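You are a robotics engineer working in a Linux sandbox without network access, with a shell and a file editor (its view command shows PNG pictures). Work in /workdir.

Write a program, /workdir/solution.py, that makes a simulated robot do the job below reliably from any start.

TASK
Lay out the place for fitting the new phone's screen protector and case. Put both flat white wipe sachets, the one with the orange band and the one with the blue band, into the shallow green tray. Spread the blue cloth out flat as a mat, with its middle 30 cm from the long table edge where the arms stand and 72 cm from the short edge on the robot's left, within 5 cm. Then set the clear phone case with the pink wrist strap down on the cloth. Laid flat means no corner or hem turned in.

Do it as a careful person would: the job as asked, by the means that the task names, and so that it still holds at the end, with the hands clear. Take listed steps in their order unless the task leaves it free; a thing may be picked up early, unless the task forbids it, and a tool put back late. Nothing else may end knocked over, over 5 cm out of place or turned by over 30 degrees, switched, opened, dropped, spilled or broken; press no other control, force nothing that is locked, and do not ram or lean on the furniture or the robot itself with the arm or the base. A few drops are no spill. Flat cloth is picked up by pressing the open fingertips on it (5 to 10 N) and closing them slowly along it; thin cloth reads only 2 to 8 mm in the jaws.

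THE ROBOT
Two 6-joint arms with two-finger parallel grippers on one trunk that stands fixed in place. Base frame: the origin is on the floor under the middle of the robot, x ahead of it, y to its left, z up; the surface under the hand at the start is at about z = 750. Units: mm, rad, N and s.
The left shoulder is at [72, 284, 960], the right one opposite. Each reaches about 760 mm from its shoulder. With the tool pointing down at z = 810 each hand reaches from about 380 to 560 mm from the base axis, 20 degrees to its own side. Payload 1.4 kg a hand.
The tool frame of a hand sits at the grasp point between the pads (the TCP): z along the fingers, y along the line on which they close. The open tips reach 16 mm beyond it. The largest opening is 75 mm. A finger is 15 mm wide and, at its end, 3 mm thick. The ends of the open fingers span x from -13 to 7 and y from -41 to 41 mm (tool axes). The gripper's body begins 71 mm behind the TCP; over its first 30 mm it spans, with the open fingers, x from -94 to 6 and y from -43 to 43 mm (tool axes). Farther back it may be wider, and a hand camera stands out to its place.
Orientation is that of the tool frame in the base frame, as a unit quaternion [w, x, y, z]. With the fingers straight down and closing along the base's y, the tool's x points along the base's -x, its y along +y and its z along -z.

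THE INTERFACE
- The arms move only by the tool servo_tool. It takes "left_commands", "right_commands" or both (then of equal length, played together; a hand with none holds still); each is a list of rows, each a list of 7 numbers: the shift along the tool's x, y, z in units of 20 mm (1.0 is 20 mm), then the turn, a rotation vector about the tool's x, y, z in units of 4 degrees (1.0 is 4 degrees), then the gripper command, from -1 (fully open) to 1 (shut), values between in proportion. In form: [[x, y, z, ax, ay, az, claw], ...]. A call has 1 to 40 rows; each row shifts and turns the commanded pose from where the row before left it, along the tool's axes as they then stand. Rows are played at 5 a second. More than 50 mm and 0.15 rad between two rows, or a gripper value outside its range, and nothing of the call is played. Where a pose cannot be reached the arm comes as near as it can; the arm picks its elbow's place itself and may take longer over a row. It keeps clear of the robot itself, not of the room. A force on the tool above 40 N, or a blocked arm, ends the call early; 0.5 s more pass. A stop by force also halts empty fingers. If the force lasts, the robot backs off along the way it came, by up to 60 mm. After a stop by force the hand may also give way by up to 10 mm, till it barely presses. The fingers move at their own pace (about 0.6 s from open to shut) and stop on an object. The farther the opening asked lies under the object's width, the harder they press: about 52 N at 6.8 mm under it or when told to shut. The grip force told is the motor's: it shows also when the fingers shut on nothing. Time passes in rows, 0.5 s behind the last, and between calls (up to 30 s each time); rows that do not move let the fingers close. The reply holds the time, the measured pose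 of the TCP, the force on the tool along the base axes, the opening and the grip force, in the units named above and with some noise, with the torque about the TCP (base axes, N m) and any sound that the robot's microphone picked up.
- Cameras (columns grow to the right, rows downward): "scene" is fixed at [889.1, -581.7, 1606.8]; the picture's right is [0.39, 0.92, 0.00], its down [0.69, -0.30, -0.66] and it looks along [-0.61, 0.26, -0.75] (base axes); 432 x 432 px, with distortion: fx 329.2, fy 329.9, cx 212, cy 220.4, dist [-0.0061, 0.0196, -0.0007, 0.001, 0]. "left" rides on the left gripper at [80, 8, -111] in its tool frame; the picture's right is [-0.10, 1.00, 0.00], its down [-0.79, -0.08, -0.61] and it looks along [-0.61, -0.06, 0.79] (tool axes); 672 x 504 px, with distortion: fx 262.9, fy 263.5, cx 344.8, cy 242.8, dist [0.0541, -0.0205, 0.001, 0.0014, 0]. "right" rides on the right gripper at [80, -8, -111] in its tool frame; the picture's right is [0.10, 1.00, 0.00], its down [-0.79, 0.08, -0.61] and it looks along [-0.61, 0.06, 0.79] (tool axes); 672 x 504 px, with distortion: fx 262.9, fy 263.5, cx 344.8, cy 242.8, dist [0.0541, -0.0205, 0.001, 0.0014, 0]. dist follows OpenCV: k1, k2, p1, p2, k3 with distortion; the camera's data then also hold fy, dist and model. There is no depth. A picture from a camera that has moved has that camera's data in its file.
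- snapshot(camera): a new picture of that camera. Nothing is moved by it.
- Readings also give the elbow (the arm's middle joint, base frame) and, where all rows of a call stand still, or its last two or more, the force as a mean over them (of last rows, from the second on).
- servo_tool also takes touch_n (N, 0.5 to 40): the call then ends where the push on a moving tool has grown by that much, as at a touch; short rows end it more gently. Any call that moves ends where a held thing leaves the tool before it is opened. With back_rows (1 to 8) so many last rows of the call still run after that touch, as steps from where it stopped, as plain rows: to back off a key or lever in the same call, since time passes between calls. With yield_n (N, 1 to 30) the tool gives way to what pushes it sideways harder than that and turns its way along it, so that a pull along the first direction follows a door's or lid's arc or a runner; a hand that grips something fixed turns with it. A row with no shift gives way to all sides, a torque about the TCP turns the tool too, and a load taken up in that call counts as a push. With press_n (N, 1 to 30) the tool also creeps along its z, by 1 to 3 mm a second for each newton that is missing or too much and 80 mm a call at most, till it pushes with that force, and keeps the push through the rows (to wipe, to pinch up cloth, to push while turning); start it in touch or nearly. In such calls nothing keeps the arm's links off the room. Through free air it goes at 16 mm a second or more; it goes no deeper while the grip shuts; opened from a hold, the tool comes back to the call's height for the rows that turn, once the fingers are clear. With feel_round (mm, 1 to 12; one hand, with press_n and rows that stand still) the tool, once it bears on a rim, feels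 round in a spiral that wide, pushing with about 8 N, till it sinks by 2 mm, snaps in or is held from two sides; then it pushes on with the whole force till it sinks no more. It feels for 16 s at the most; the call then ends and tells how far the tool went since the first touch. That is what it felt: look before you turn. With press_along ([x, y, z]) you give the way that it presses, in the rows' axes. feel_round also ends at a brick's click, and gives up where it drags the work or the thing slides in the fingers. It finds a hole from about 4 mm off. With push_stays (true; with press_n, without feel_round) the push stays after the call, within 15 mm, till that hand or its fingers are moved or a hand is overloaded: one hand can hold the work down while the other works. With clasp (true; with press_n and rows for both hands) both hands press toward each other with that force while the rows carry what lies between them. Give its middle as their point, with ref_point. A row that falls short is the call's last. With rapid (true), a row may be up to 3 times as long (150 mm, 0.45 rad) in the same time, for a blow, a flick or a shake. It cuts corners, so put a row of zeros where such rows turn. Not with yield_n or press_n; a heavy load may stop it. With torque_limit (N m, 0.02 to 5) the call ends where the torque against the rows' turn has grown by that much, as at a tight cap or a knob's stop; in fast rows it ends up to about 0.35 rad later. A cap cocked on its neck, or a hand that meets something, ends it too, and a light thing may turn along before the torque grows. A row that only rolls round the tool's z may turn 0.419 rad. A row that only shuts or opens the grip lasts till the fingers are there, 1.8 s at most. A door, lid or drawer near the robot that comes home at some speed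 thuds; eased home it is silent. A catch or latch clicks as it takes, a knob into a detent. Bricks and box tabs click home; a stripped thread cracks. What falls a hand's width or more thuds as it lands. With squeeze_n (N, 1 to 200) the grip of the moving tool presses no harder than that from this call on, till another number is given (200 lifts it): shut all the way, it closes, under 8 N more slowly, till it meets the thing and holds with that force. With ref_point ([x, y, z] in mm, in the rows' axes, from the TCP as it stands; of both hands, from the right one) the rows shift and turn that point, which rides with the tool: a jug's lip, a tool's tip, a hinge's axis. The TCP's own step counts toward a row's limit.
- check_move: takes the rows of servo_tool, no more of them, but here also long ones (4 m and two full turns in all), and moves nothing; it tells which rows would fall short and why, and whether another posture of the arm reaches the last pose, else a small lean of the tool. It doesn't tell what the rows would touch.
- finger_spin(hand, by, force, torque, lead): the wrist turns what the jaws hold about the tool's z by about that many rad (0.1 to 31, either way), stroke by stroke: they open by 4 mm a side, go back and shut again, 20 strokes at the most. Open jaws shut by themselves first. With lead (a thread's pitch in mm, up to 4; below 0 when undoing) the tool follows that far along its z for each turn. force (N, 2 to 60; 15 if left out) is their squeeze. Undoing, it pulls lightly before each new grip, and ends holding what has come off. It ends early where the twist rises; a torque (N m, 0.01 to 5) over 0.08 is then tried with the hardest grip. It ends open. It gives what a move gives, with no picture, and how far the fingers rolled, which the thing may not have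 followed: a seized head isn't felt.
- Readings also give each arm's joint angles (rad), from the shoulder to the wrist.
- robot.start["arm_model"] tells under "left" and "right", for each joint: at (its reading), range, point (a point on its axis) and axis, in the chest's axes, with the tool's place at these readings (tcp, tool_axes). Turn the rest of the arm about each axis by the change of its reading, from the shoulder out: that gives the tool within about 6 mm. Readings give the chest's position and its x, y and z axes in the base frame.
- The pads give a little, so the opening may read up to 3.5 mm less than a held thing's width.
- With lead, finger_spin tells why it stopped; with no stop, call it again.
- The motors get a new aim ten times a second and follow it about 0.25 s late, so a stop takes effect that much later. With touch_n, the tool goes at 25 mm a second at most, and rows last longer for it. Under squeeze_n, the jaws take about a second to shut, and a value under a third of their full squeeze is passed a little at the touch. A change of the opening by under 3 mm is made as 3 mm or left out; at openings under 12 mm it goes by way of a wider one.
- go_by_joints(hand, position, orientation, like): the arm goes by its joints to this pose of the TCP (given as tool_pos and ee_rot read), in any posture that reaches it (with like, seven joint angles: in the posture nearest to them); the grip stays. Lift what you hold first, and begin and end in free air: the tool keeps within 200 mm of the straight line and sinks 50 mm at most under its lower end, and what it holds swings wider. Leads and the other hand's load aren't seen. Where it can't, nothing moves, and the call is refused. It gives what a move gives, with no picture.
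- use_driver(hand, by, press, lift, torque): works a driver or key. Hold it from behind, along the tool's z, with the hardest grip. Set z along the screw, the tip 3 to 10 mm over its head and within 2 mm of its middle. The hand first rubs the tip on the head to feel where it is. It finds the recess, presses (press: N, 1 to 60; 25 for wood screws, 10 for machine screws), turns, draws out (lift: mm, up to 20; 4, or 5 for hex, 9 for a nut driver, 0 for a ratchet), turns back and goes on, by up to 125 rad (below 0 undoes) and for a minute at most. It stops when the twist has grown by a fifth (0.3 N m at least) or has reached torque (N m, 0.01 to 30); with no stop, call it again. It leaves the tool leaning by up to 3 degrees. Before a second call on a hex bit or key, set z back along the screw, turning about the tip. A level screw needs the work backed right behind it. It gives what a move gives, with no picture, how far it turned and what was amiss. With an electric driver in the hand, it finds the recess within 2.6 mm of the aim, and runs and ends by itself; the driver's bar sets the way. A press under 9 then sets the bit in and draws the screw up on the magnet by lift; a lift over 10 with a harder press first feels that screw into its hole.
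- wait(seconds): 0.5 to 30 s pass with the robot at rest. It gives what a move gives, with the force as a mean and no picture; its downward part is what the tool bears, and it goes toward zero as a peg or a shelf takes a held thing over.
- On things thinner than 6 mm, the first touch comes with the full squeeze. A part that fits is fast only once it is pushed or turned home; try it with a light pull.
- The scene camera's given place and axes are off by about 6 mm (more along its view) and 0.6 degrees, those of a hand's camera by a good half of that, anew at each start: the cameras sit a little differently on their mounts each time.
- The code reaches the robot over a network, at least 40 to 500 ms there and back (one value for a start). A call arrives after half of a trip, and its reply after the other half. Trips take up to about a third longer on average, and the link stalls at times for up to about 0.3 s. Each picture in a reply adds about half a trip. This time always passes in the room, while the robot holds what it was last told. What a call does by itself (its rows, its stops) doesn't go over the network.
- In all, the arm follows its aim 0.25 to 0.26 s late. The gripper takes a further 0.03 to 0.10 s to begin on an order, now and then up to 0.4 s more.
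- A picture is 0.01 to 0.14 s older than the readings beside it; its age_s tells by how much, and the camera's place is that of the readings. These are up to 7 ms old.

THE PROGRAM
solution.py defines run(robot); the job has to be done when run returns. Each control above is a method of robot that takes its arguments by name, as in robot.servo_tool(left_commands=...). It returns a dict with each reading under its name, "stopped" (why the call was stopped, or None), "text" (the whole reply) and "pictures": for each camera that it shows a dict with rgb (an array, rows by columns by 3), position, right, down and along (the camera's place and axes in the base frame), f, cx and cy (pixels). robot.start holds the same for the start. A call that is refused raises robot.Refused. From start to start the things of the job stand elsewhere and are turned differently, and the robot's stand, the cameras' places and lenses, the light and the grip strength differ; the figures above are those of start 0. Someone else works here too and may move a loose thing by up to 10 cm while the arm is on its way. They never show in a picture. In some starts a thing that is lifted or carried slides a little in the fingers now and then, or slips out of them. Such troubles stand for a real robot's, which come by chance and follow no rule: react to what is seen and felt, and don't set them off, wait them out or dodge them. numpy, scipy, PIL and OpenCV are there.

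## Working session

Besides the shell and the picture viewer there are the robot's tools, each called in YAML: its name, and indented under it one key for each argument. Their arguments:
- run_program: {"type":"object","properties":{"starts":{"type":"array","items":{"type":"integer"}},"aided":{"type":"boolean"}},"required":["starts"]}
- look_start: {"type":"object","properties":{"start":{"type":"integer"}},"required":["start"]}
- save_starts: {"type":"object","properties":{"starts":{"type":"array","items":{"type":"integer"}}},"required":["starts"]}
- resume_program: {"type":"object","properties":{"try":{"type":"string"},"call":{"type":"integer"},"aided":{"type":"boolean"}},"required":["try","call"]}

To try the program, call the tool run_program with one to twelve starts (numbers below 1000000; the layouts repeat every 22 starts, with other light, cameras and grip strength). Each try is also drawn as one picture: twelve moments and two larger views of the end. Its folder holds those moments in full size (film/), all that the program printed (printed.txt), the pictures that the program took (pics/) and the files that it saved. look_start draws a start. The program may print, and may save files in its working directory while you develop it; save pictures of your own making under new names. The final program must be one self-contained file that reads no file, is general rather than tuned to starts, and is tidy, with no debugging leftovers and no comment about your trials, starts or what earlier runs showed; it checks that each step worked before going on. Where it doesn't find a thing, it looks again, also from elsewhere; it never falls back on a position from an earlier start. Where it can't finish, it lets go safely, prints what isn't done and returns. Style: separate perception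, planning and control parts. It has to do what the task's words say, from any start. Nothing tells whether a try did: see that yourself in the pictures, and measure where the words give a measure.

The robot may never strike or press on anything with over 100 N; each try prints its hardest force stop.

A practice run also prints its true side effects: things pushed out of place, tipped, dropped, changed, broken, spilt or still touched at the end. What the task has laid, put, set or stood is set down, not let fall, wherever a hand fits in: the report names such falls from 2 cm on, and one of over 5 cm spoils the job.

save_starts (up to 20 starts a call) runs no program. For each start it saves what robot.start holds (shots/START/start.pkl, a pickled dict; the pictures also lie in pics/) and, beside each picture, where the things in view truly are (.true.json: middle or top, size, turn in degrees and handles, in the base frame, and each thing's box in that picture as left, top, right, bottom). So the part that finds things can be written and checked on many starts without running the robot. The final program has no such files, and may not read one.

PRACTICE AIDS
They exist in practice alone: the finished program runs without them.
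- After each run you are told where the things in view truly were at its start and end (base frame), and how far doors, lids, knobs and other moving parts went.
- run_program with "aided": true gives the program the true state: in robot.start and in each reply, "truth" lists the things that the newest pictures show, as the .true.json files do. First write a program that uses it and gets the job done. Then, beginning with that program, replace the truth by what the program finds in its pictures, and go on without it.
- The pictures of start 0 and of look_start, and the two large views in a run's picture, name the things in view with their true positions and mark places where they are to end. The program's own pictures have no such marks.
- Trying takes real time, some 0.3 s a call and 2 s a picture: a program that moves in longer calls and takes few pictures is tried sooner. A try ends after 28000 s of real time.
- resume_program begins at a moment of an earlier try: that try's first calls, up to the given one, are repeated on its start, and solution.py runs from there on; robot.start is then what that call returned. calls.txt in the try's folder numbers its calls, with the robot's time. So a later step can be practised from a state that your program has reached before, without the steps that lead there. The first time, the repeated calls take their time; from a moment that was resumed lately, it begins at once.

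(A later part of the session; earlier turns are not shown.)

```bash
cd /workdir && cat sol.py | sed -n 520,830p
```

```text
    return view.seen.mean() > 0.3 and np.percentile(kind.band(view.rgb)[view.seen], 70) > 0.12


def best_fit(camera, kind, starts, error, spread):
    """The best plausible fit of a thing's outline from any of these poses, or None."""
    best = None
    for pose, reaches in itertools.product(starts, ((10, 6, 3, 2, 1), (26, 18, 12, 7, 4, 2, 1))):
        seen = fit_outline(camera, kind, pose, error, spread, reaches)
        if (seen and seen.found >= max(0.22, 0.72 * seen.in_view, best.found if best else 0)
                and (np.abs(seen.error - error) < 4 * np.array(spread)).all()
                and (kind.band is None or has_band(camera.corrected(seen.error), kind, seen.pose))):
            best = seen
            if best.found > 0.85 * best.in_view:
                break
    return best


def measure(camera, kind, guess, error, spread):
    """The sighting of a thing at or near the pose where it is expected, or None."""
    stiff = kind.outline is not None
    near = best_fit(camera, kind, [guess], error, spread) if stiff else None
    if near and near.found > 0.85 * near.in_view:
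        return near
    scanned = kind.scan(TopView(camera.corrected(error), guess, 130 + kind.half[1], kind.cell, kind.height))
    if kind.band is None:
        for _, pose in scanned:
            pose[2] = guess[2] + wrap(pose[2] - guess[2], np.pi / 2 if kind is CLOTH else np.pi)
    fits = [near, best_fit(camera, kind, [pose for _, pose in scanned], error, spread)] if stiff else []
    score, pose = scanned[0]
    whole = not stiff or camera.corrected(error).sees(place_outline(kind, pose, camera)[0]).mean() > 0.75
    rough = Sighting(pose, error, None, 0, 0) if score > kind.sure and whole else None
    return max(filter(None, fits), key=lambda seen: seen.found, default=rough)


# ------------------------------------------------------------------ planning

HAND_POINTS = np.array([[x, side * y, z] for side in (-1, 0, 1) for x, y, z in (
    (-3, 41, 16), (6, 52, -40), (6, 58, -71), (-45, 50, -71), (-94, 45, -71), (70, 22, -90), (104, 22, -115))])
CLOTH_OPENING, CASE_OPENING = 40.0, 26.0
STRAP_HEIGHT, STRAP_LEAD = 120.0, 85.0     # how high the case travels, and from how far behind it comes down
EYE = np.array([80.0, 0.0, -111.0])     # a hand's camera in the tool frame
ELBOW, LEAST_BEND = 2, 0.68             # an arm that is straighter than this strays far from its readings


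class Chain:
    """Kinematics of one arm, from the model that the robot gives at the start."""

    def __init__(self, start, side):
        model, chest = start["arm_model"][side], np.array(start["chest position"], float)
        self.moving = np.ptp(model["range"], axis=1) > 0
        self.rest, self.limits, self.points, self.axes = (
            np.array(model[key], float)[self.moving] for key in ("at", "range", "point", "axis"))
        self.points += chest
        self.axes /= np.linalg.norm(self.axes, axis=1, keepdims=True)
        self.tcp, self.tool_axes = model["tcp"] + chest, np.array(model["tool_axes"]).T
        self.base = self.points[0, :2]
        self.obstacles = [PLATE, np.array([[*(self.base - 50), PLATE[1, 2]], [*(self.base + 50), 1020]])]

    def forward(self, joints):
        """The TCP, the tool's rotation and the Jacobian."""
        rotation, shift, axes, points = np.eye(3), np.zeros(3), [], []
        for axis, point, angle in zip(self.axes, self.points, joints - self.rest):
            axes.append(rotation @ axis)
            points.append(rotation @ point + shift)
            step = turn(axis * angle)
            shift = shift + rotation @ (point - step @ point)
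            rotation = rotation @ step
        tcp = rotation @ self.tcp + shift
        return tcp, rotation @ self.tool_axes, np.r_[np.cross(axes, tcp - points).T, np.array(axes).T]

    def solve(self, tool):
        """The joints that come nearest to a tool pose, and by how many mm they miss it."""
        rotation = tool_rotation(tool)
        tcp = tool[:3] - rotation @ TIP
        _, swing, _, roll, _, _ = self.to_polar(tool)
        rest_swing = bearing(self.points[3, :2] - self.base)
        rest_roll = wrap(bearing(-self.tool_axes[:, 0]) - rest_swing)
        joints = self.rest.copy()
        joints[0] += np.sign(self.axes[0, 2]) * (swing - rest_swing)
        joints[-1] += np.sign(self.axes[-1, 2]) * (roll - rest_roll)
        for _ in range(30):
            joints = np.clip(joints, *self.limits.T)
            now, now_rotation, jacobian = self.forward(joints)
            miss = np.r_[tcp - now, 200 * turn_vector(rotation @ now_rotation.T)]
            if np.linalg.norm(miss) < 0.5:
                break
            jacobian[3:] *= 200
            step = jacobian.T @ np.linalg.solve(jacobian @ jacobian.T + 50 * np.eye(6), miss)
            joints = joints + step * min(1, 0.4 / np.abs(step).max())
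        return joints, np.linalg.norm(miss)

    def to_polar(self, tool):
        swing = bearing(tool[:2] - self.base)
        return np.array([distance(tool, self.base), swing, tool[2], wrap(tool[3] - swing), *tool[4:]])

    def from_polar(self, polar):
        radius, swing, z, roll, forwards, left = polar
        return np.array([*(self.base + radius * heading(swing)), z, swing + roll, forwards, left])

    def route(self, start, end, step=30.0):
        """Tool poses from start to end that swing round the arm's base, at most step mm apart."""
        a, b = self.to_polar(start), self.to_polar(end)
        fine = np.array([self.from_polar(a + (b - a) * t) for t in np.linspace(0, 1, 11)])
        change = np.diff(fine, axis=0) * 10
        count = max(np.linalg.norm(change[:, :3], axis=1).max() / step,
                    np.linalg.norm(change[:, 3:], axis=1).max() / (step / 270))
        return [self.from_polar(a + (b - a) * t) for t in np.linspace(0, 1, int(count) + 2)[1:]]

    def stretched(self, tool, least_bend):
        """Whether a tool pose lies too far out for the elbow or the wrist."""
        joints, miss = self.solve(tool)
        spare = np.minimum(joints - self.limits[:, 0], self.limits[:, 1] - joints)[:-1].min()
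        return joints[ELBOW] < (1.2 if miss > 1 or spare < 0.04 else least_bend)

    def lookout(self, place, yaw=None):
        """A tool pose from which the hand's camera sees a place past the fingers; yaw turns the view aside."""
        radius, swing = distance(place, self.base), bearing(place[:2] - self.base)
        roll = 0 if yaw is None else np.clip(wrap(yaw - swing), -1.8, 1.8)
        lean = np.clip((radius - 370) / 400, 0, 0.45) if yaw is None else 0
        return self.from_polar([np.clip(radius, 230, 400 + 150 * lean), swing, TABLE_Z + 170, roll, lean, 0])

    def above(self, tool, height):
        """A pose over a tool pose; far out it is drawn in, as the reach shrinks with the height."""
        polar = self.to_polar(at_height(tool, height))
        polar[0] -= max(height - 35, 0) * np.clip((polar[0] - 300) / 250, 0, 0.6)
        return self.from_polar(polar)

    def clearance(self, tool):
        """How far the hand stays from the robot's plate and the arm's foot."""
        points = tool[:3] + (HAND_POINTS - TIP) @ tool_rotation(tool).T
        beyond = np.array([np.maximum(box[0] - points, points - box[1]) for box in self.obstacles])
        return (np.linalg.norm(np.maximum(beyond, 0), axis=-1) + np.minimum(beyond.max(-1), 0)).min()

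    def strain(self, tool):
        """The cost of working at a tool pose and a little above it; infinite if that cannot be done."""
        return self._strain(tuple(tool))

    @functools.lru_cache(maxsize=20000)
    def _strain(self, pose):
        tool = np.array(pose)
        radius, _, _, roll, forwards, left = polar = self.to_polar(tool)
        if abs(roll) > 1.95 or radius > 740 or (clearance := self.clearance(tool)) < 0:
            return np.inf
        joints, miss = self.solve(self.from_polar(polar + [8, 0, 35, 0, 0, 0]))
        spare = np.minimum(joints - self.limits[:, 0], self.limits[:, 1] - joints).min()
        if miss > 1 or spare < 0.06 or joints[ELBOW] < LEAST_BEND - 0.2:
            return np.inf
        return ((roll / 1.5) ** 2 + (forwards / 0.35) ** 2 + (left / 0.3) ** 2 + max(0, 20 - clearance) / 5
                + 6 * max(0, 0.5 - spare) ** 2 + 10 * max(0, 1.05 - joints[ELBOW]) ** 2)


def hidden_share(tool, points):
    """How many of these points on the table the plate hides from the camera of a hand at this pose."""
    eye = tool[:3] + tool_rotation(tool) @ (EYE - TIP)
    return crosses_box(eye, np.c_[points, np.full(len(points), TABLE_Z)], PLATE).mean()


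def fingertips(tool, opening):
    """Corners of the two fingertips on the table."""
    return to_world(tool[[0, 1, 3]], list(itertools.product((-8, 8), (-opening / 2 - 3, opening / 2 + 3))))


def room(points, things, corner):
    """The least distance of points from the things and from the table's edges."""
    on_table = to_local(corner, points) * [1, -1]
    return min([on_table.min() - 10] + [gap(pose, kind.half, points).min() for kind, pose in things])


def cheapest(options):
    """Options, given as (cost, option), from the cheapest on, without the impossible ones."""
    return [option for cost, option in sorted(options, key=lambda pair: pair[0]) if np.isfinite(cost)]


def carried(pose, old, new):
    """The pose of a thing that rides on another whose pose changes from old to new."""
    return np.array([*to_world(new, to_local(old, pose[:2])), pose[2] + new[2] - old[2]])


def follow(tool, old, new):
    """A tool pose that keeps its place on a thing whose pose changes from old to new."""
    x, y, yaw = carried(tool[[0, 1, 3]], old, new)
    return np.array([x, y, tool[2], yaw, *tool[4:]])


def grip_width(tool, sachet):
    return 2 * SACHET_HALF[int(abs(wrap(tool[3] - sachet[2], np.pi)) < np.pi / 4)]


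def slot_options(chain, tray, others):
    """Where a hand can set a sachet into the tray, beside the other sachets, as (cost, tool pose)."""
    for along, quarter, lean in itertools.product((-38, 38), range(4), np.array([-12, 0, 12, 22, 30]) * DEG):
        tool = np.array([*to_world(tray, [0, along]), TABLE_Z + 4, tray[2] + quarter * np.pi / 2, lean, 0])
        overlap = sum(max(0, 68 - distance(tool, other)) / 3 for other in others)
        cost = chain.strain(tool) + 2.5 * (quarter % 2) + overlap
        if np.isfinite(cost):
            yield cost, tool


def tipping_cost(pick, place):
    """A sachet tips with the hand, so the hand should lean alike at both ends."""
    change = abs(place[4] - pick[4])
    return (change / (10 * DEG)) ** 2 if change < 26 * DEG else np.inf


def sachet_options(chain, sachet, tray, other_sachets, things, corner):
    """Ways to take a sachet by two opposite edges and set it into the tray, as (cost, [pick, place])."""
    rim, slots = to_world(sachet, WET.outline[:, :2]), list(slot_options(chain, tray, other_sachets))
    for lean, quarter in itertools.product(np.array([-24, -12, 0, 12, 22, 30]) * DEG, range(4)):
        pick = np.array([*sachet[:2], TABLE_Z, sachet[2] + quarter * np.pi / 2, lean, 0])
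        cramped = np.clip(10 - room(fingertips(pick, OPEN), things, corner), 0, 30) / 2
        cost = chain.strain(pick) + 0.5 * (quarter % 2) + cramped + 10 * hidden_share(at_height(pick, 25), rim)
        yield from ((cost + more + tipping_cost(pick, place), [pick, place]) for more, place in slots)


def cloth_options(chain, cloth, goal, things, corner):
    """Ways to slide the cloth to a goal under two fingertips, as (cost, [start, waypoint, end])."""
    spots = sorted(itertools.product((0, -30, 30, -52, 52), repeat=2), key=lambda spot: np.hypot(*spot))
    for yaw, lean in itertools.product(np.arange(-90, 91, 30) * DEG, np.array([0, -15, 15, 28]) * DEG):
        for spot in spots:
            start = np.array([*to_world(cloth, spot), TABLE_Z, yaw, lean, 0])
            end = np.array([*(start[:2] + goal - cloth[:2]), *start[2:]])
            tips = fingertips(start, CLOTH_OPENING)
            if gap(cloth, CLOTH_HALF, tips).max() > 0 or room(tips, things, corner) < 3:
                continue
            cost = np.hypot(*spot) / 12 + chain.strain(start)
            if np.isfinite(cost) and np.isfinite(chain.strain(end)):
                middle = (chain.to_polar(start) + chain.to_polar(end)) / 2
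                for bulge in (0, 50, 100):
                    waypoint = chain.from_polar(middle + [bulge, 0, 0, 0, 0, 0])
                    path = chain.route(start, waypoint) + chain.route(waypoint, end)
                    tight = max(0, 20 - min(map(chain.clearance, path))) / 4
                    yield cost + chain.strain(end) / 2 + bulge / 50 + tight, [start, waypoint, end]
                break


def wall_grip(case, wall, along, way, forwards, inwards=0.0):
    """The tool pose that pinches a long wall of the case.

    Far from the arm, the fingers lean into the case; the lower one then comes down on the table.
    """
    point = to_world(case, [wall * (CASE_HALF[0] - 4 * np.sin(inwards)), along])
    height = CASE_OPENING / 2 * np.sin(inwards)
    return np.array([*point, TABLE_Z + height, case[2] + way * np.pi / 2, forwards, wall * way * inwards])


def wall_spots(case, covered):
    """The best place to pinch on each long wall, as (cost, wall, along).

    Near the strap its weight is borne best; over paper or cloth the outer finger would pinch that up too.
    """
    def cost(wall, along):
        to_sheet = distance(covered, to_world(case, [wall * (CASE_HALF[0] + 8), along])).min(initial=35)
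        return (35 - to_sheet) / 2 + (60 - along) / 20
    return [min((cost(wall, along), wall, along) for along in (60, 30, 0, -30, -60)) for wall in (1, -1)]


def beside_plate(case):
    """Whether the case can be lowered on to this pose past the robot's plate."""
    plate = np.array([*PLATE[:, :2].mean(0), 0])
    swept = list(itertools.product((-1, 1), np.linspace(-1, 1 + STRAP_LEAD / CASE_HALF[1], 20))) * CASE_HALF
    return gap(plate, np.ptp(PLATE[:, :2], axis=0) / 2, to_world(case, swept)).min() > 8


def case_options(chain, case, covered, goals, leans=(0, -15, 15, 28), inward_leans=(0, 10, 18, 24, 30, 35, 40, 45)):
    """Ways to carry the case to one of the goals, given as (cost, pose), as (cost, [pick, up, over, place]).

    A dragging strap would hook things, so the case travels with the strap hanging free.
    It comes down on a slant, which lays the strap out behind it.
    """
    for (awkward, *spot), way, forwards in itertools.product(wall_spots(case, covered), (1, -1), np.array(leans) * DEG):
        hold, picks = (*spot, way, forwards), []
        for inwards in inward_leans:
            pick = wall_grip(case, *hold, inwards * DEG)
            up = chain.above(pick, STRAP_HEIGHT)
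            if np.isfinite(cost := chain.strain(pick)) and np.isfinite(chain.strain(up)):
                picks.append((cost, [pick, up]))
        for pick, up in cheapest(picks)[:4]:
            for cost, goal in goals:
                place = wall_grip(goal, *hold)
                over = at_height(wall_grip(np.array([*to_world(goal, [0, STRAP_LEAD]), goal[2]]), *hold), STRAP_HEIGHT)
                if np.isfinite(chain.strain(place)) and np.isfinite(chain.strain(over)):
                    strain = chain.strain(pick) + (chain.strain(place) + chain.strain(over)) / 2
                    yield cost + awkward + strain, [pick, up, over, place]


def places_on_cloth(cloth):
    """Poses for the case, as near to the cloth's middle as the plate allows, as (cost, pose)."""
    offsets = [(0, 0)] + [(off, way * DEG) for off in (12, 24) for way in range(0, 360, 45)]
    for yaw in np.arange(-180, 180, 15) * DEG:
        for off, way in offsets:
            pose = np.array([*(cloth[:2] + off * heading(way)), yaw])
            if beside_plate(pose):
                yield off / 12, pose
                break


def staging_places(chains, clear_spot, goals, things, corner):
    """Poses near a clear spot where the case can wait for an arm that reaches the goals, as (cost, pose)."""
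    for x, y, yaw in itertools.product((-60, 0, 60, 120), (-60, 0, 60), np.arange(-180, 180, 30) * DEG):
        pose = np.array([*(clear_spot + [x, y]), yaw])
        footprint = to_world(pose, list(itertools.product((-43, 0, 43), (-87, -44, 0, 44, 87, 125))))
        if beside_plate(pose) and (free := room(footprint, things, corner)) > 8:
            onward = [cost for chain in chains for cost, _ in case_options(chain, pose, np.empty((0, 2)), goals, (0,), (0,))]
            if onward:
                yield min(onward) + np.hypot(x, y) / 40 + max(0, 40 - free) / 10, pose
# ------------------------------------------------------------------- control

class Setback(Exception):
    """A step did not work out; the job looks again and retries it."""
```

```bash
cd /workdir && cat sol.py | sed -n 824,1370p
```

```text
                yield min(onward) + np.hypot(x, y) / 40 + max(0, 40 - free) / 10, pose
# ------------------------------------------------------------------- control

class Setback(Exception):
    """A step did not work out; the job looks again and retries it."""


class OutOfReach(Setback):
    """No arm can carry out any of the planned options."""


class Misreading:
    """The tilt and height by which a hand is off its readings, learnt as offsets of the joints."""

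    DRIFT = np.array([0.7 * DEG, 0.7 * DEG, 2.5])

    def __init__(self, chain):
        self.chain = chain
        self.offsets = np.zeros(9)
        self.covariance = np.diag(np.r_[np.array([0.5, 0.7, 0.7, 2.5, 2.5, 2.5]) * DEG, 0, 0, 3] ** 2)

    def _effect(self, joints):
        return np.c_[self.chain.forward(joints)[2][[3, 4, 2]], np.eye(3)]

    def at(self, joints):
        return self._effect(joints) @ self.offsets

    def spread(self, joints):
        effect = self._effect(joints)
        return np.sqrt(np.diag(effect @ self.covariance @ effect.T) + 4 * self.DRIFT ** 2)

    def learn(self, joints, error, covariance):
        self.covariance[6:, 6:] += np.diag(self.DRIFT ** 2)
        effect = self._effect(joints)
        gain = self.covariance @ effect.T @ np.linalg.inv(effect @ self.covariance @ effect.T + covariance)
        self.offsets += gain @ (error - effect @ self.offsets)
        self.covariance -= gain @ effect @ self.covariance


class Arm:
    """Moves one hand to tool poses. Each move starts from the readings, as the soft joints trail their aim."""

    def __init__(self, robot, side):
        self.robot, self.side = robot, side
        self.chain = Chain(robot.start, side)
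        self.misreading = Misreading(self.chain)
        self.taken_at = None    # the tool pose at which the hand took what it holds
        self._read(robot.start)
        self.opening = min(self.width, OPEN)

    def _read(self, reply):
        w, x, y, z = reply[f"{self.side}_ee_rot"]
        self.tcp = np.array(reply[f"{self.side}_tool_pos"], float)
        self.rotation = Rotation.from_quat([x, y, z, w]).as_matrix()
        self.joints = np.array(reply[f"{self.side}_joint angles"], float)[self.chain.moving]
        self.width = reply[f"{self.side}_width"]
        self.stopped = reply["stopped"]
        if "left the tool" in (self.stopped or ""):
            self.taken_at = None

    @property
    def tool(self):
        """The best estimate of the hand's true pose."""
        error = self.misreading.at(self.joints)
        return tool_pose(self.tcp + [0, 0, error[2]], turn([error[0], error[1], 0]) @ self.rotation)

    @property
    def height(self):
        return self.tool[2] - TABLE_Z

    def _as_read(self, tool):
        """The TCP and the rotation that the readings show when the hand truly is at a tool pose."""
        error, rotation = self.misreading.at(self.chain.solve(tool)[0]), tool_rotation(tool)
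        return tool[:3] - rotation @ TIP - [0, 0, error[2]], turn([error[0], error[1], 0]).T @ rotation

    def _stretched(self, tool, least_bend):
        return self.chain.stretched(tool_pose(*self._as_read(tool)), least_bend)

    def _drawn_in(self, tool):
        """A tool pose, or the nearest one towards the arm's base that does not stretch the arm."""
        for _ in range(12):
            if not self._stretched(tool, LEAST_BEND - 0.1):
                break
            tool = self.chain.from_polar(self.chain.to_polar(tool) - [5, 0, 0, 0, 0, 0])
        return tool

    def _rows(self, tools, opening):
        rows, tcp, rotation = [], self.tcp, self.rotation
        for next_tcp, next_rotation in map(self._as_read, tools):
            rows.append([*(rotation.T @ (next_tcp - tcp) / 20),
                         *(turn_vector(rotation.T @ next_rotation) / (4 * DEG)), 1 - 2 * opening / OPEN])
            tcp, rotation = next_tcp, next_rotation
        return np.array(rows).tolist()

    def _play(self, rows, **options):
        for first in range(0, len(rows), 40):
            self._read(self.robot.servo_tool(**{f"{self.side}_commands": rows[first:first + 40]}, **options))
            if self.stopped:
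                break

    def can_visit(self, tools, opening):
        """Whether the elbow stays bent at these tool poses, and the robot finds the routes between them in reach."""
        if any(self._stretched(tool, LEAST_BEND) for tool in tools):
            return False
        path = [self.tool]
        for tool in tools:
            path += map(self._drawn_in, self.chain.route(path[-1], tool, 120.0))
        reply = self.robot.check_move(**{f"{self.side}_commands": self._rows(path[1:41], opening)})
        return "fall short" not in reply["text"]

    def move(self, tool, step=30.0, within=8.0):
        """Go to a tool pose through free air, and correct what the joints fall short by."""
        tool = self._drawn_in(tool)
        for _ in range(4):
            self._play(self._rows(map(self._drawn_in, self.chain.route(self.tool, tool, step)), self.opening))
            if self.stopped:
                raise Setback(f"the {self.side} hand was stopped: {self.stopped}")
            miss = max(np.linalg.norm(self.tool[:3] - tool[:3]), 150 * np.abs(wrap(self.tool[3:] - tool[3:])).max())
            if miss < within:
                return
        if miss > within + 10:
            raise Setback(f"the {self.side} hand fell short of its aim")

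    def touch_down(self, tool, force):
        """Go the last way down to a tool pose, and on until the hand bears on something."""
        self._play(self._rows(self.chain.route(self.tool, tool, 7.0), self.opening))
        self.press(force)

    def rise(self, height, step=20.0):
        """Go straight up to at least this height over the table."""
        for _ in range(4):
            missing = height - self.height
            if missing < 4:
                return
            self.shift([0, 0, missing], step)

    def shift(self, vector, step, **options):
        """Move the aim along a straight line."""
        count = int(np.linalg.norm(vector) / step) + 1
        row = [*(self.rotation.T @ vector / count / 20), 0, 0, 0, 1 - 2 * self.opening / OPEN]
        self._play(np.array([row] * count).tolist(), **options)

    def travel(self, tool, opening, within=8.0):
        """Take the empty hand to a tool pose, over everything on the table."""
        if distance(self.tool, tool) > 40 or abs(wrap(self.tool[3] - tool[3])) > 0.3:
            self.rise(45)
        self.opening = opening
        self.move(tool, within=within)

    def downwards(self):
        return (self.rotation.T @ [0, 0, -1]).tolist()

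    def press(self, force):
        """Creep down until the fingertips push with this force."""
        for _ in range(3):
            before = self.height
            self._play([[0, 0, 0, 0, 0, 0, 1 - 2 * self.opening / OPEN]] * 4, press_n=force, press_along=self.downwards())
            if before - self.height < 5:
                return

    def slide(self, tools, force):
        """Draw the fingertips over the table through these tool poses, pressing down all the way."""
        for tool in tools:
            for _ in range(3):
                now = self.tool
                if distance(now, tool) < 5:
                    break
                path = self.chain.route(now, np.array([*tool[:2], now[2], *tool[3:]]), 9.0)
                self._play(self._rows(path, self.opening), press_n=force, press_along=self.downwards())
                if self.stopped:
                    raise Setback(f"the {self.side} hand was stopped: {self.stopped}")
                if tool is not tools[-1]:
                    break

    def set_fingers(self, openings, **options):
        self.opening = openings[-1]
        self._play([[0, 0, 0, 0, 0, 0, float(1 - 2 * opening / OPEN)] for opening in openings], **options)

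    def camera(self):
        """A picture from the hand, once the soft joints have come to rest."""
        self._read(self.robot.wait(seconds=0.5))
        picture = self.robot.snapshot(camera=self.side)["pictures"][self.side]
        return Camera(picture, (self.tcp, self.rotation, self.width, self.taken_at is not None))

    def corrected(self, camera):
        return camera.corrected(self.misreading.at(self.joints))

    def sight(self, camera, kind, guess):
        """The pose of a thing in a picture of this hand, or None. A good fit also tells how the hand truly stands."""
        seen = measure(camera, kind, guess, self.misreading.at(self.joints), self.misreading.spread(self.joints))
        if seen and seen.found > 0.45:
            doubt = np.diag(np.array([1, 1, 100]) * kind.trust) ** 2
            self.misreading.learn(self.joints, seen.error, seen.covariance + doubt)
        return seen and seen.pose


# ----------------------------------------------------------------------- job

LOOK_HIGH, LOOK_LOW = 75.0, 30.0    # heights of the fingertips for the first and the last look at a thing
CARRY_HEIGHT = 40.0
SQUEEZE = 25.0
LIGHT_PRESS, CLOTH_PRESS, SACHET_PRESS = 2.5, 4.0, 10.0


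class Job:
    def __init__(self, robot):
        self.robot = robot
        self.arms = [Arm(robot, side) for side in ("left", "right")]
        self.poses = {}                 # the last known pose of each kind of thing
        self.not_there = []             # (kind, pose) where a close look found nothing
        self.grips = []                 # the tool poses that were tried; a retry prefers others
        self.scene_shift = np.zeros(3)  # brings the scene camera into line with the hands
        self.corner = self.mat = None   # the table's corner, and the place for the cloth as the hands find it
        self.clear_spot = None          # where the cloth lay at first

    # Looking

    def park(self, but=None):
        for arm in self.arms:
            rest = arm.chain.from_polar([210, np.sign(arm.chain.base[1]) * 0.15, TABLE_Z + 290, 0, 0.3, 0])
            if arm is not but and arm.taken_at is None and np.linalg.norm(arm.tool[:3] - rest[:3]) > 35:
                arm.travel(rest, arm.opening, within=30)

    def overview(self):
        """A scene picture with the free hands out of the way."""
        self.park()
        picture = self.robot.snapshot(camera="scene")["pictures"]["scene"]
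        return Camera(picture).moved(np.eye(3), 0, self.scene_shift)

    def nearest_arm(self, place):
        return min(self.arms, key=lambda arm: distance(place, arm.chain.base))

    def look_down(self, arm, place, yaw=None):
        self.park(but=arm)
        arm.travel(arm.chain.lookout(place, yaw), 0, within=30)
        return arm.camera()

    def candidates(self, camera, kind):
        """Likely poses of a thing in a picture, the best first."""
        def doubt(pose):
            return sum(kind is other and distance(pose, place) < 45 for other, place in self.not_there)
        found = kind.scan(TopView(camera, (400, -30), (450, 680), kind.cell, kind.height))
        scored = [(score * 0.6 ** doubt(pose), pose) for score, pose in found]
        return cheapest((-score, pose) for score, pose in scored if score > kind.least)

    def find(self, kind, scene=None):
        """Search the table for a thing: in the scene picture and, failing that, with the hands' cameras."""
        for pose in self.candidates(scene or self.overview(), kind):
            return pose
        for (swing, radius), arm in itertools.product(((-0.7, 340), (0.2, 300), (-0.3, 410), (1.1, 300)), self.arms):
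            if all(other.taken_at is None for other in self.arms):
                camera = self.look_down(arm, arm.chain.base + radius * heading(np.sign(arm.chain.base[1]) * swing))
                for guess in self.candidates(arm.corrected(camera), kind):
                    if (pose := arm.sight(camera, kind, guess)) is not None:
                        return pose
        self.not_there = [spot for spot in self.not_there if spot[0] is not kind]
        raise Setback(f"the {kind.name} was not found")

    def pose_of(self, kind):
        if kind not in self.poses:
            self.poses[kind] = self.find(kind)
        return self.poses[kind]

    def look_again(self, arm, camera, kind):
        """Bring a thing's pose up to date from a hand's picture; it is forgotten if the thing is not in it."""
        expected = self.pose_of(kind)
        pose = arm.sight(camera, kind, expected)
        if pose is None:
            del self.poses[kind]
            return False
        if kind is TRAY:
            self.poses.update((sachet, carried(self.poses[sachet], expected, pose))
                              for sachet in SACHETS if sachet in self.poses and self.in_tray(sachet))
        self.poses[kind] = pose
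        return True

    def others(self, kind):
        return [(other, pose) for other, pose in self.poses.items() if other is not kind]

    def survey(self):
        """Find the things, bring the scene camera into line with the hands, and find the table's corner."""
        scene = self.overview()
        on_table = np.array([self.find(kind, scene) for kind in (TRAY, CLOTH, CASE)])
        tray, rough = on_table[0], scan_table([scene], on_table[:, :2])
        arm = self.nearest_arm(to_world(rough, [200, -170]))
        camera = self.look_down(arm, tray)
        tray_from_hand = arm.sight(camera, TRAY, tray)
        views = [arm.corrected(camera)]
        for spot, yaw in (([280, -130], 20), ([130, -200], 90)):
            camera = self.look_down(arm, to_world(rough, spot), rough[2] + yaw * DEG)
            arm.sight(camera, TRAY, tray)
            views.append(arm.corrected(camera))
        scene = self.overview()
        if tray_from_hand is None or distance(self.find(TRAY, scene), tray) > 12:
            raise Setback("the tray is not where it was expected")
        shift = np.array([*(tray_from_hand - tray)[:2], 0])
        self.scene_shift += shift
        scene = scene.moved(np.eye(3), 0, shift)
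        self.poses = {kind: pose for kind in KINDS for pose in self.candidates(scene, kind)[:1]}
        self.corner = refine_corner(scene, scan_table([scene, *views], on_table[:, :2]))
        self.mat = mat_place(self.corner)

    # Taking and setting down

    def feasible(self, arm, tools, opening):
        stops = [] if arm.taken_at is not None else [arm.chain.above(tools[0], LOOK_HIGH)]
        for tool in tools:
            above = at_height(tool, CARRY_HEIGHT)
            stops += [above, tool, above] if tool[2] < above[2] else [tool]
        return arm.can_visit(stops, opening)

    def choose(self, options, opening, arms=None):
        """The arm and the tool poses of the best option that the robot can carry out."""
        def doubt(arm, tool):
            tried = sum(distance(tool, old) < 40 and np.abs(wrap(tool[3:] - old[3:])).max() < 0.15 for old in self.grips)
            at_hand = distance(tool, arm.tool) < 120 and abs(wrap(tool[3] - arm.tool[3])) < 0.6
            return 2 * tried - at_hand
        ranked = cheapest((cost + doubt(arm, tools[0]), (arm, tools))
                          for arm in arms or self.arms for cost, tools in options(arm.chain) if np.isfinite(cost))
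        blocked = []
        for arm, tools in ranked[:150]:
            if not any(tools[0] is grip for grip in blocked):
                self.park(but=arm)
                if self.feasible(arm, tools, opening):
                    return arm, tools
                if not self.feasible(arm, tools[:1], opening):
                    blocked.append(tools[0])
        raise OutOfReach("no hand can reach it")

    def approach(self, kind, options, opening):
        """Bring a hand just over its grip on a thing, which is measured anew on the way down."""
        arm, height = None, LOOK_HIGH
        for _ in range(9):
            pose = self.pose_of(kind)
            if arm is None:
                planned = pose
                arm, tools = self.choose(lambda chain: options(chain, planned), opening)
                if distance(tools[0], arm.tool) > 40 or np.abs(wrap(tools[0][3:] - arm.tool[3:])).max() > 0.3:
                    height = LOOK_HIGH
            grip = follow(tools[0], planned, pose)
            arm.travel(arm.chain.above(grip, height), opening, within=12 if height == LOOK_HIGH else 5)
            if not self.look_again(arm, arm.camera(), kind):
                self.not_there.append((kind, pose))
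                self.grips.append(grip)
                raise Setback(f"the {kind.name} is not where it was expected")
            pose = self.poses[kind]
            grip = follow(tools[0], planned, pose)
            shifted = distance(pose, planned) > 12 or abs(wrap(pose[2] - planned[2])) > 0.15
            if shifted or not self.feasible(arm, [grip, *tools[1:]], opening):
                arm = None
            elif height == LOOK_LOW and distance(grip, arm.tool) < 8 and abs(arm.height - height) < 10:
                return arm, [grip, *tools[1:]]
            height = LOOK_LOW
        raise Setback(f"the hand did not settle over the {kind.name}")

    def lift(self, arm, pick):
        self.grips.append(pick)
        arm.taken_at = pick
        arm.rise(CARRY_HEIGHT, 6.0)

    def set_down(self, arm, place):
        arm.touch_down(place, LIGHT_PRESS)
        arm.set_fingers([min(arm.width + 13, OPEN)] * 4)
        arm.taken_at = None
        arm.rise(55, 10.0)

    def recover(self):
        """After a setback, put back what a hand may still hold, and lift the hands."""
        for arm in self.arms:
            if arm.taken_at is not None:
                with contextlib.suppress(Setback, self.robot.Refused):
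                    arm.move(arm.chain.above(arm.taken_at, max(arm.height, CARRY_HEIGHT)), 15.0)
            if arm.taken_at is not None:
                self.set_down(arm, at_height(arm.tool, 12))
            arm.rise(55, 10.0)

    # The sachets

    def in_tray(self, kind):
        return gap(self.pose_of(TRAY), TRAY_HALF - [26, 24], self.pose_of(kind)[:2]) < 0

    def put_sachet(self, kind):
        def others():
            return [pose for other, pose in self.others(kind) if other in SACHETS]

        def options(chain, pose):
            return sachet_options(chain, pose, self.pose_of(TRAY), others(), self.others(kind), self.corner)

        def slots(chain):
            return [(cost + tipping_cost(pick, tool), [tool]) for cost, tool in slot_options(chain, self.pose_of(TRAY), others())]
        tray = self.pose_of(TRAY)
        arm, (pick, place) = self.approach(kind, options, OPEN)
        sachet = self.poses.pop(kind)
        arm.touch_down(at_height(pick, -4), SACHET_PRESS)
        arm.set_fingers([*np.linspace(71, 43, 8), 0, 0, 0], squeeze_n=SQUEEZE)
        self.lift(arm, pick)
        if abs(arm.width - grip_width(pick, sachet)) > 5:
            raise Setback(f"the {kind.name} was not gripped")
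        for _ in range(4):
            behind = tray[:2] - 35 * heading(place[3])
            arm.move(np.array([*behind, TABLE_Z + LOOK_HIGH, *place[3:]]), 15.0, within=12)
            seen = self.look_again(arm, arm.camera(), TRAY)
            expected, tray = tray, self.pose_of(TRAY)
            place = follow(place, expected, tray)
            if seen and distance(tray, expected) < 35 and self.feasible(arm, [place], 0):
                break
            _, (place,) = self.choose(slots, 0, [arm])
        else:
            raise Setback("the tray was not seen under the hand")
        arm.move(at_height(place, CARRY_HEIGHT), 10.0, within=5)
        self.set_down(arm, at_height(place, 4))
        self.poses[kind] = carried(sachet, pick[[0, 1, 3]], place[[0, 1, 3]])

    def check_tray(self, sachets):
        arm = self.nearest_arm(self.pose_of(TRAY))
        camera = self.look_down(arm, self.pose_of(TRAY))
        for kind in (TRAY, *sachets):
            self.look_again(arm, camera, kind)
        for kind in sachets:
            if not self.in_tray(kind):
                raise Setback(f"the {kind.name} is not seen in the tray")

    def fill_tray(self):
        for count, kind in enumerate(SACHETS, 1):
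            missing = not self.in_tray(kind)
            if missing:
                self.put_sachet(kind)
            if missing or count == len(SACHETS):
                self.check_tray(SACHETS[:count])

    # The cloth

    def lay_cloth(self):
        def options(chain, pose):
            return cloth_options(chain, pose, self.mat, self.others(CLOTH), self.corner)
        if self.case_on_cloth() and distance(self.pose_of(CLOTH), self.mat) < 32:
            return
        for allowed in (14, 14, 20, 30):
            from_afar = self.candidates(self.overview(), CLOTH)
            arm, (start, waypoint, _) = self.approach(CLOTH, options, CLOTH_OPENING)
            cloth = self.pose_of(CLOTH)
            for pose in from_afar[:1]:
                if distance(pose, cloth) < 35:      # the table's edges were measured in the scene picture too
                    self.mat = mat_place(self.corner) + 0.85 * (cloth - pose)[:2]
            if self.clear_spot is None:
                self.clear_spot = cloth[:2]
            if distance(cloth, self.mat) < allowed:
                arm.rise(55)
                return
            end = np.array([*(start[:2] + self.mat - cloth[:2]), *start[2:]])
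            self.grips.append(start)
            del self.poses[CLOTH]
            arm.touch_down(start, CLOTH_PRESS)
            arm.slide([waypoint, end] if distance(start, end) > 60 else [end], CLOTH_PRESS)
            arm.rise(55, 10.0)
            self.poses[CLOTH] = np.array([*self.mat, cloth[2]])
        raise Setback("the cloth does not come to its place")

    # The case

    def case_on_cloth(self):
        return CASE in self.poses and distance(self.poses[CASE], self.pose_of(CLOTH)) < 42

    def carry_case(self, goals, on_to_cloth):
        def options(chain, pose):
            return case_options(chain, pose, sheets(scene, pose), goals)
        scene = self.overview()
        arm, (pick, up, over, place) = self.approach(CASE, options, CASE_OPENING)
        case = self.poses.pop(CASE)
        arm.touch_down(pick, LIGHT_PRESS)
        arm.set_fingers([20, 14, 14])
        arm.press(LIGHT_PRESS)
        arm.set_fingers([0] * 5, squeeze_n=SQUEEZE)
        self.lift(arm, pick)
        if arm.width < 0.3:
            raise Setback("the case was not gripped")
        arm.move(up, 15.0, within=20)
        arm.move(over, 22.0, within=12)
        arm.move(at_height(place, CARRY_HEIGHT), 12.0)
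        cloth = self.pose_of(CLOTH)
        if on_to_cloth and (seen := arm.sight(arm.camera(), CLOTH, cloth)) is not None:
            place[:2] += (seen - cloth)[:2]
            self.poses[CLOTH] = seen
            if distance(seen, cloth) > 30:
                raise Setback("the cloth has been moved")
            arm.move(at_height(place, CARRY_HEIGHT), 8.0, within=6)
        self.set_down(arm, at_height(place, 3))
        self.poses[CASE] = carried(case, pick[[0, 1, 3]], place[[0, 1, 3]])

    def set_case(self):
        self.pose_of(CASE)
        if distance(self.pose_of(CLOTH), self.mat) > 32:
            self.lay_cloth()
        if not self.case_on_cloth():
            goals = list(places_on_cloth(self.pose_of(CLOTH)))
            try:
                self.carry_case(goals, True)
            except OutOfReach:
                chains = [arm.chain for arm in self.arms]
                self.carry_case(list(staging_places(chains, self.clear_spot, goals, self.others(CASE), self.corner)), False)
                self.carry_case(goals, True)
        arm = self.nearest_arm(self.pose_of(CLOTH))
        camera = self.look_down(arm, self.pose_of(CLOTH))
        for kind in (CASE, CLOTH):
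            self.look_again(arm, camera, kind)
        if not self.case_on_cloth():
            raise Setback("the case is not seen on the cloth")

    # All steps

    def attempt(self, step, tries=6):
        for _ in range(tries):
            try:
                step()
                return True
            except (Setback, self.robot.Refused) as trouble:
                print(f"Setback: {trouble}")
                with contextlib.suppress(Setback, self.robot.Refused):
                    self.recover()
        return False

    def work(self):
        """Go through the steps in their order until a round finds nothing left to do. Returns what is not done."""
        steps = {"both sachets in the tray": self.fill_tray,
                 "the cloth flat at its place": self.lay_cloth,
                 "the case on the cloth": self.set_case}
        if not self.attempt(self.survey, 3):
            return list(steps)
        for _ in range(4):
            handled = len(self.grips)
            for index, step in enumerate(steps.values()):
                if not self.attempt(step):
                    return list(steps)[index:]
            if len(self.grips) == handled:
                return []
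        return ["the last check"]


def run(robot):
    job = Job(robot)
    undone = job.work()
    job.attempt(job.park, 2)
    print("Not done: " + "; ".join(undone) if undone else "The job is done.")
```

```bash
cd /workdir && cat sl.py ed.py dev.py wrapper.py && python sl.py 024_start53 87,108,130,134 2 1
```

```text
# sl.py RUN_START calls cols scale : show logged sightings
import sys,pickle,glob
from ev3 import *
def load(run):
    d=glob.glob('runs/*%s'%run)[-1]; L=pickle.load(open(d+'/log.pkl','rb'))
    for e in L:
        for c in ([e[3]] if e[0]=='sight' else [e[1][0],*e[1][1]]): c.rgb=c.rgb.astype(np.float32)
    return L
K={k.name:k for k in KINDS}
if __name__=='__main__':
    L=load(sys.argv[1]); want=list(map(int,sys.argv[2].split(',')))
    S=[e for e in L if e[0]=='sight' and e[1] in want]
    mont([draw(e[3],[(K[e[2]],e[6])])[:400] for e in S],'m.png',int(sys.argv[3]) if len(sys.argv)>3 else 2,float(sys.argv[4]) if len(sys.argv)>4 else 1,[e[1] for e in S])
def sub(path, *pairs):
    s=open(path).read()
    for a,b in pairs:
        assert a in s,(path,a)
        s=s.replace(a,b)
    open(path,'w').write(s)
def between(path,a,b,new):
    s=open(path).read(); i=s.index(a); j=s.index(b,i) if b else len(s)
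    open(path,'w').write(s[:i]+new+s[j:])
"""logging wrapper for practice runs"""
import sys,pickle,traceback,numpy as np,sol
from sol import *
np.set_printoptions(precision=1,suppress=True,linewidth=200)
def ft(t): return '(%d %d h%.0f y%.0f p%.1f s%.1f)'%(t[0],t[1],t[2]-750,wrap(t[3])/DEG,t[4]/DEG,t[5]/DEG)
def fp(p): return '(%.0f %.0f %.0f)'%(p[0],p[1],wrap(p[2])/DEG)
TRUTH={}; LOG=[]; N=[0]
class Spy:
    def __init__(s,r): s.r=r; s.start=r.start; s.Refused=r.Refused; s.note(r.start)
    def note(s,r):
        J=r.get('truth') or []
        for t in (J['things'] if isinstance(J,dict) else J): TRUTH[t['name']]=t
    def __getattr__(s,n):
        def f(**k):
            r=getattr(s.r,n)(**k); N[0]+=1; s.note(r); s.last=r
            if n=='check_move' and 'fall short' in r['text']: print('  check:',r['text'][:150].replace('\n',' '))
            return r
        return f
def wrapm(cls,name,after):
    f=getattr(cls,name)
    def g(self,*a,**k):
        r=f(self,*a,**k); after(self,r,*a,**k); return r
    setattr(cls,name,g)
def played(a,_,rows,**k):
    r=a.robot.last
    print('%3d %s %2dr %s w%.1f F%s %s %s'%(N[0],a.side[0],len(rows),ft(a.tool),a.width,np.array(r[a.side+'_ft_force']).round().astype(int),' '.join('%s=%s'%(x,y) for x,y in k.items() if x!='press_along'),a.stopped or ''),*[l for l in r['text'].split('\n') if 'sound' in l or 'heard' in l])
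def sighted(_,s,cam,kind,guess,err,spread):
    LOG.append(('sight',N[0],kind.name,cam,guess,err,s,spread))
    print('%3d  see %s'%(N[0],kind.name[-11:]),'NONE' if s is None else '%s e%s %.2f/%.2f'%(fp(s.pose),s.error*[57.3,57.3,1],s.found,s.in_view),'guess',fp(guess))
def install(robot):
    sys.stdout=open('out.txt','w',buffering=1)
    wrapm(Arm,'_play',played); ms=sol.measure; sol.measure=lambda *a:(lambda s:(sighted(None,s,*a),s)[1])(ms(*a))
    wrapm(Job,'choose',lambda j,r,*a,**k:print('    chose',r[0].side,*map(ft,r[1])))
    wrapm(Job,'find',lambda j,r,kind,*a,**k:print('    find',kind.name,fp(r)))
    wrapm(Job,'survey',lambda j,r:print('    survey',{k.name[-11:]:fp(p) for k,p in j.poses.items()},'corner',fp(j.corner),'mat',mat_place(j.corner),'shift',j.scene_shift))
    st=sol.scan_table
    def scan(*a): r=st(*a); LOG.append(('table',(a[0][0],a[0][1:],a[1]),r)); return r
    sol.scan_table=scan
    init=Setback.__init__
    Setback.__init__=lambda s,*a:(print('!!! SETBACK',N[0],*a),init(s,*a))[1]
    return Spy(robot)
def save():
    for e in LOG:
        for c in ([e[3]] if e[0]=='sight' else [e[1][0],*e[1][1]]): c.rgb=c.rgb.astype(np.uint8)
    pickle.dump(LOG,open('log.pkl','wb'))
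import sys; sys.path.insert(0,'/workdir')
from dev import *
def run(robot):
    robot=install(robot)
    try: sol.run(robot)
    except Exception: traceback.print_exc(file=sys.stdout)
    save()
```

View /workdir/m.png

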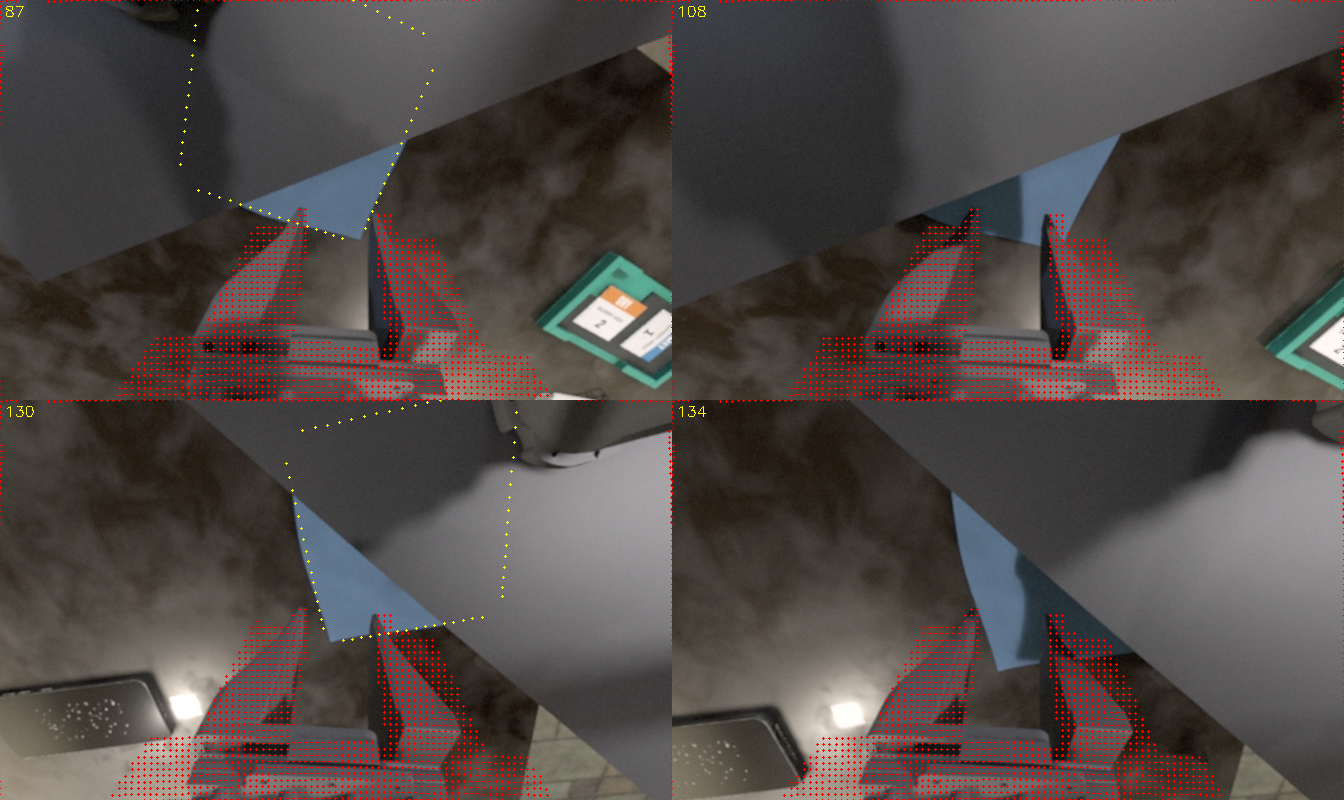

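```bash
cd /workdir && sed -n '/^ 79  see e blue/,/^134/p' runs/024_start53/out.txt | grep -v check: | cut -c1-150
```

```text
 79  see e blue band (480 -5 -53) e[ -4.1  -0.3 -11.1] 1.00/1.00 guess (486 -4 -53)
 80 r 14r (272 -328 h292 y-8 p16.7 s-0.6) w0.2 F[4 2 4]  
    chose right (196 -282 h0 y-30 p-15.0 s0.0) (225 -378 h0 y-30 p-15.0 s0.0) (181 -494 h0 y-30 p-15.0 s0.0)
 85 r  8r (197 -283 h75 y-30 p-14.0 s0.1) w40.1 F[0 2 3]  
 87  see cloth (136 -288 45) e[-2.   1.6 -4.9] 0.00/0.00 guess (154 -282 45)
!!! SETBACK 93 no hand can reach it
Setback: no hand can reach it
 94 r  8r (267 -331 h282 y-9 p15.8 s0.2) w40.1 F[ 0  1 -5]  
    chose right (193 -304 h0 y-30 p-15.0 s0.0) (227 -393 h0 y-30 p-15.0 s0.0) (196 -509 h0 y-30 p-15.0 s0.0)
 99 r  8r (197 -306 h79 y-30 p-13.6 s0.5) w40.1 F[-3  3  2]  
101  see cloth (137 -295 50) e[-1.7  1.6 -4.6] 0.00/0.00 guess (136 -288 45)
    chose right (196 -305 h0 y-30 p-15.0 s0.0) (227 -393 h0 y-30 p-15.0 s0.0) (197 -504 h0 y-30 p-15.0 s0.0)
106 r  2r (197 -304 h30 y-30 p-14.9 s0.2) w40.1 F[-1  0  2]  
108  see cloth NONE guess (137 -295 50)
!!! SETBACK 108 the cloth is not where it was expected
Setback: the cloth is not where it was expected
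109 r  3r (191 -303 h51 y-30 p-16.2 s-0.0) w40.1 F[-1  1 -2]  
110 r  9r (267 -330 h289 y-9 p17.2 s-0.1) w40.1 F[-1  2 -4]  
    find cloth (154 -282 45)
    chose right (196 -282 h0 y0 p-15.0 s0.0) (225 -378 h0 y0 p-15.0 s0.0) (181 -494 h0 y0 p-15.0 s0.0)
114 r  8r (202 -284 h78 y0 p-13.6 s0.0) w40.1 F[-1  0  3]  
116  see cloth (136 -284 45) e[-2.5  1.5 -4.1] 0.00/0.00 guess (154 -282 45)
!!! SETBACK 122 no hand can reach it
Setback: no hand can reach it
123 r  8r (267 -329 h283 y-9 p16.0 s0.2) w40.1 F[-2  1 -5]  
    chose right (193 -300 h0 y30 p-15.0 s0.0) (228 -391 h0 y30 p-15.0 s0.0) (196 -509 h0 y30 p-15.0 s0.0)
128 r  8r (198 -299 h79 y29 p-13.9 s-0.3) w40.1 F[ 1 -1  2]  
130  see cloth (137 -283 45) e[-2.9  1.5 -3.7] 0.00/0.00 guess (136 -284 45)
132 r  2r (194 -298 h29 y30 p-15.0 s0.0) w40.1 F[-1 -2  2]  
134  see cloth NONE guess (137 -283 45)
```

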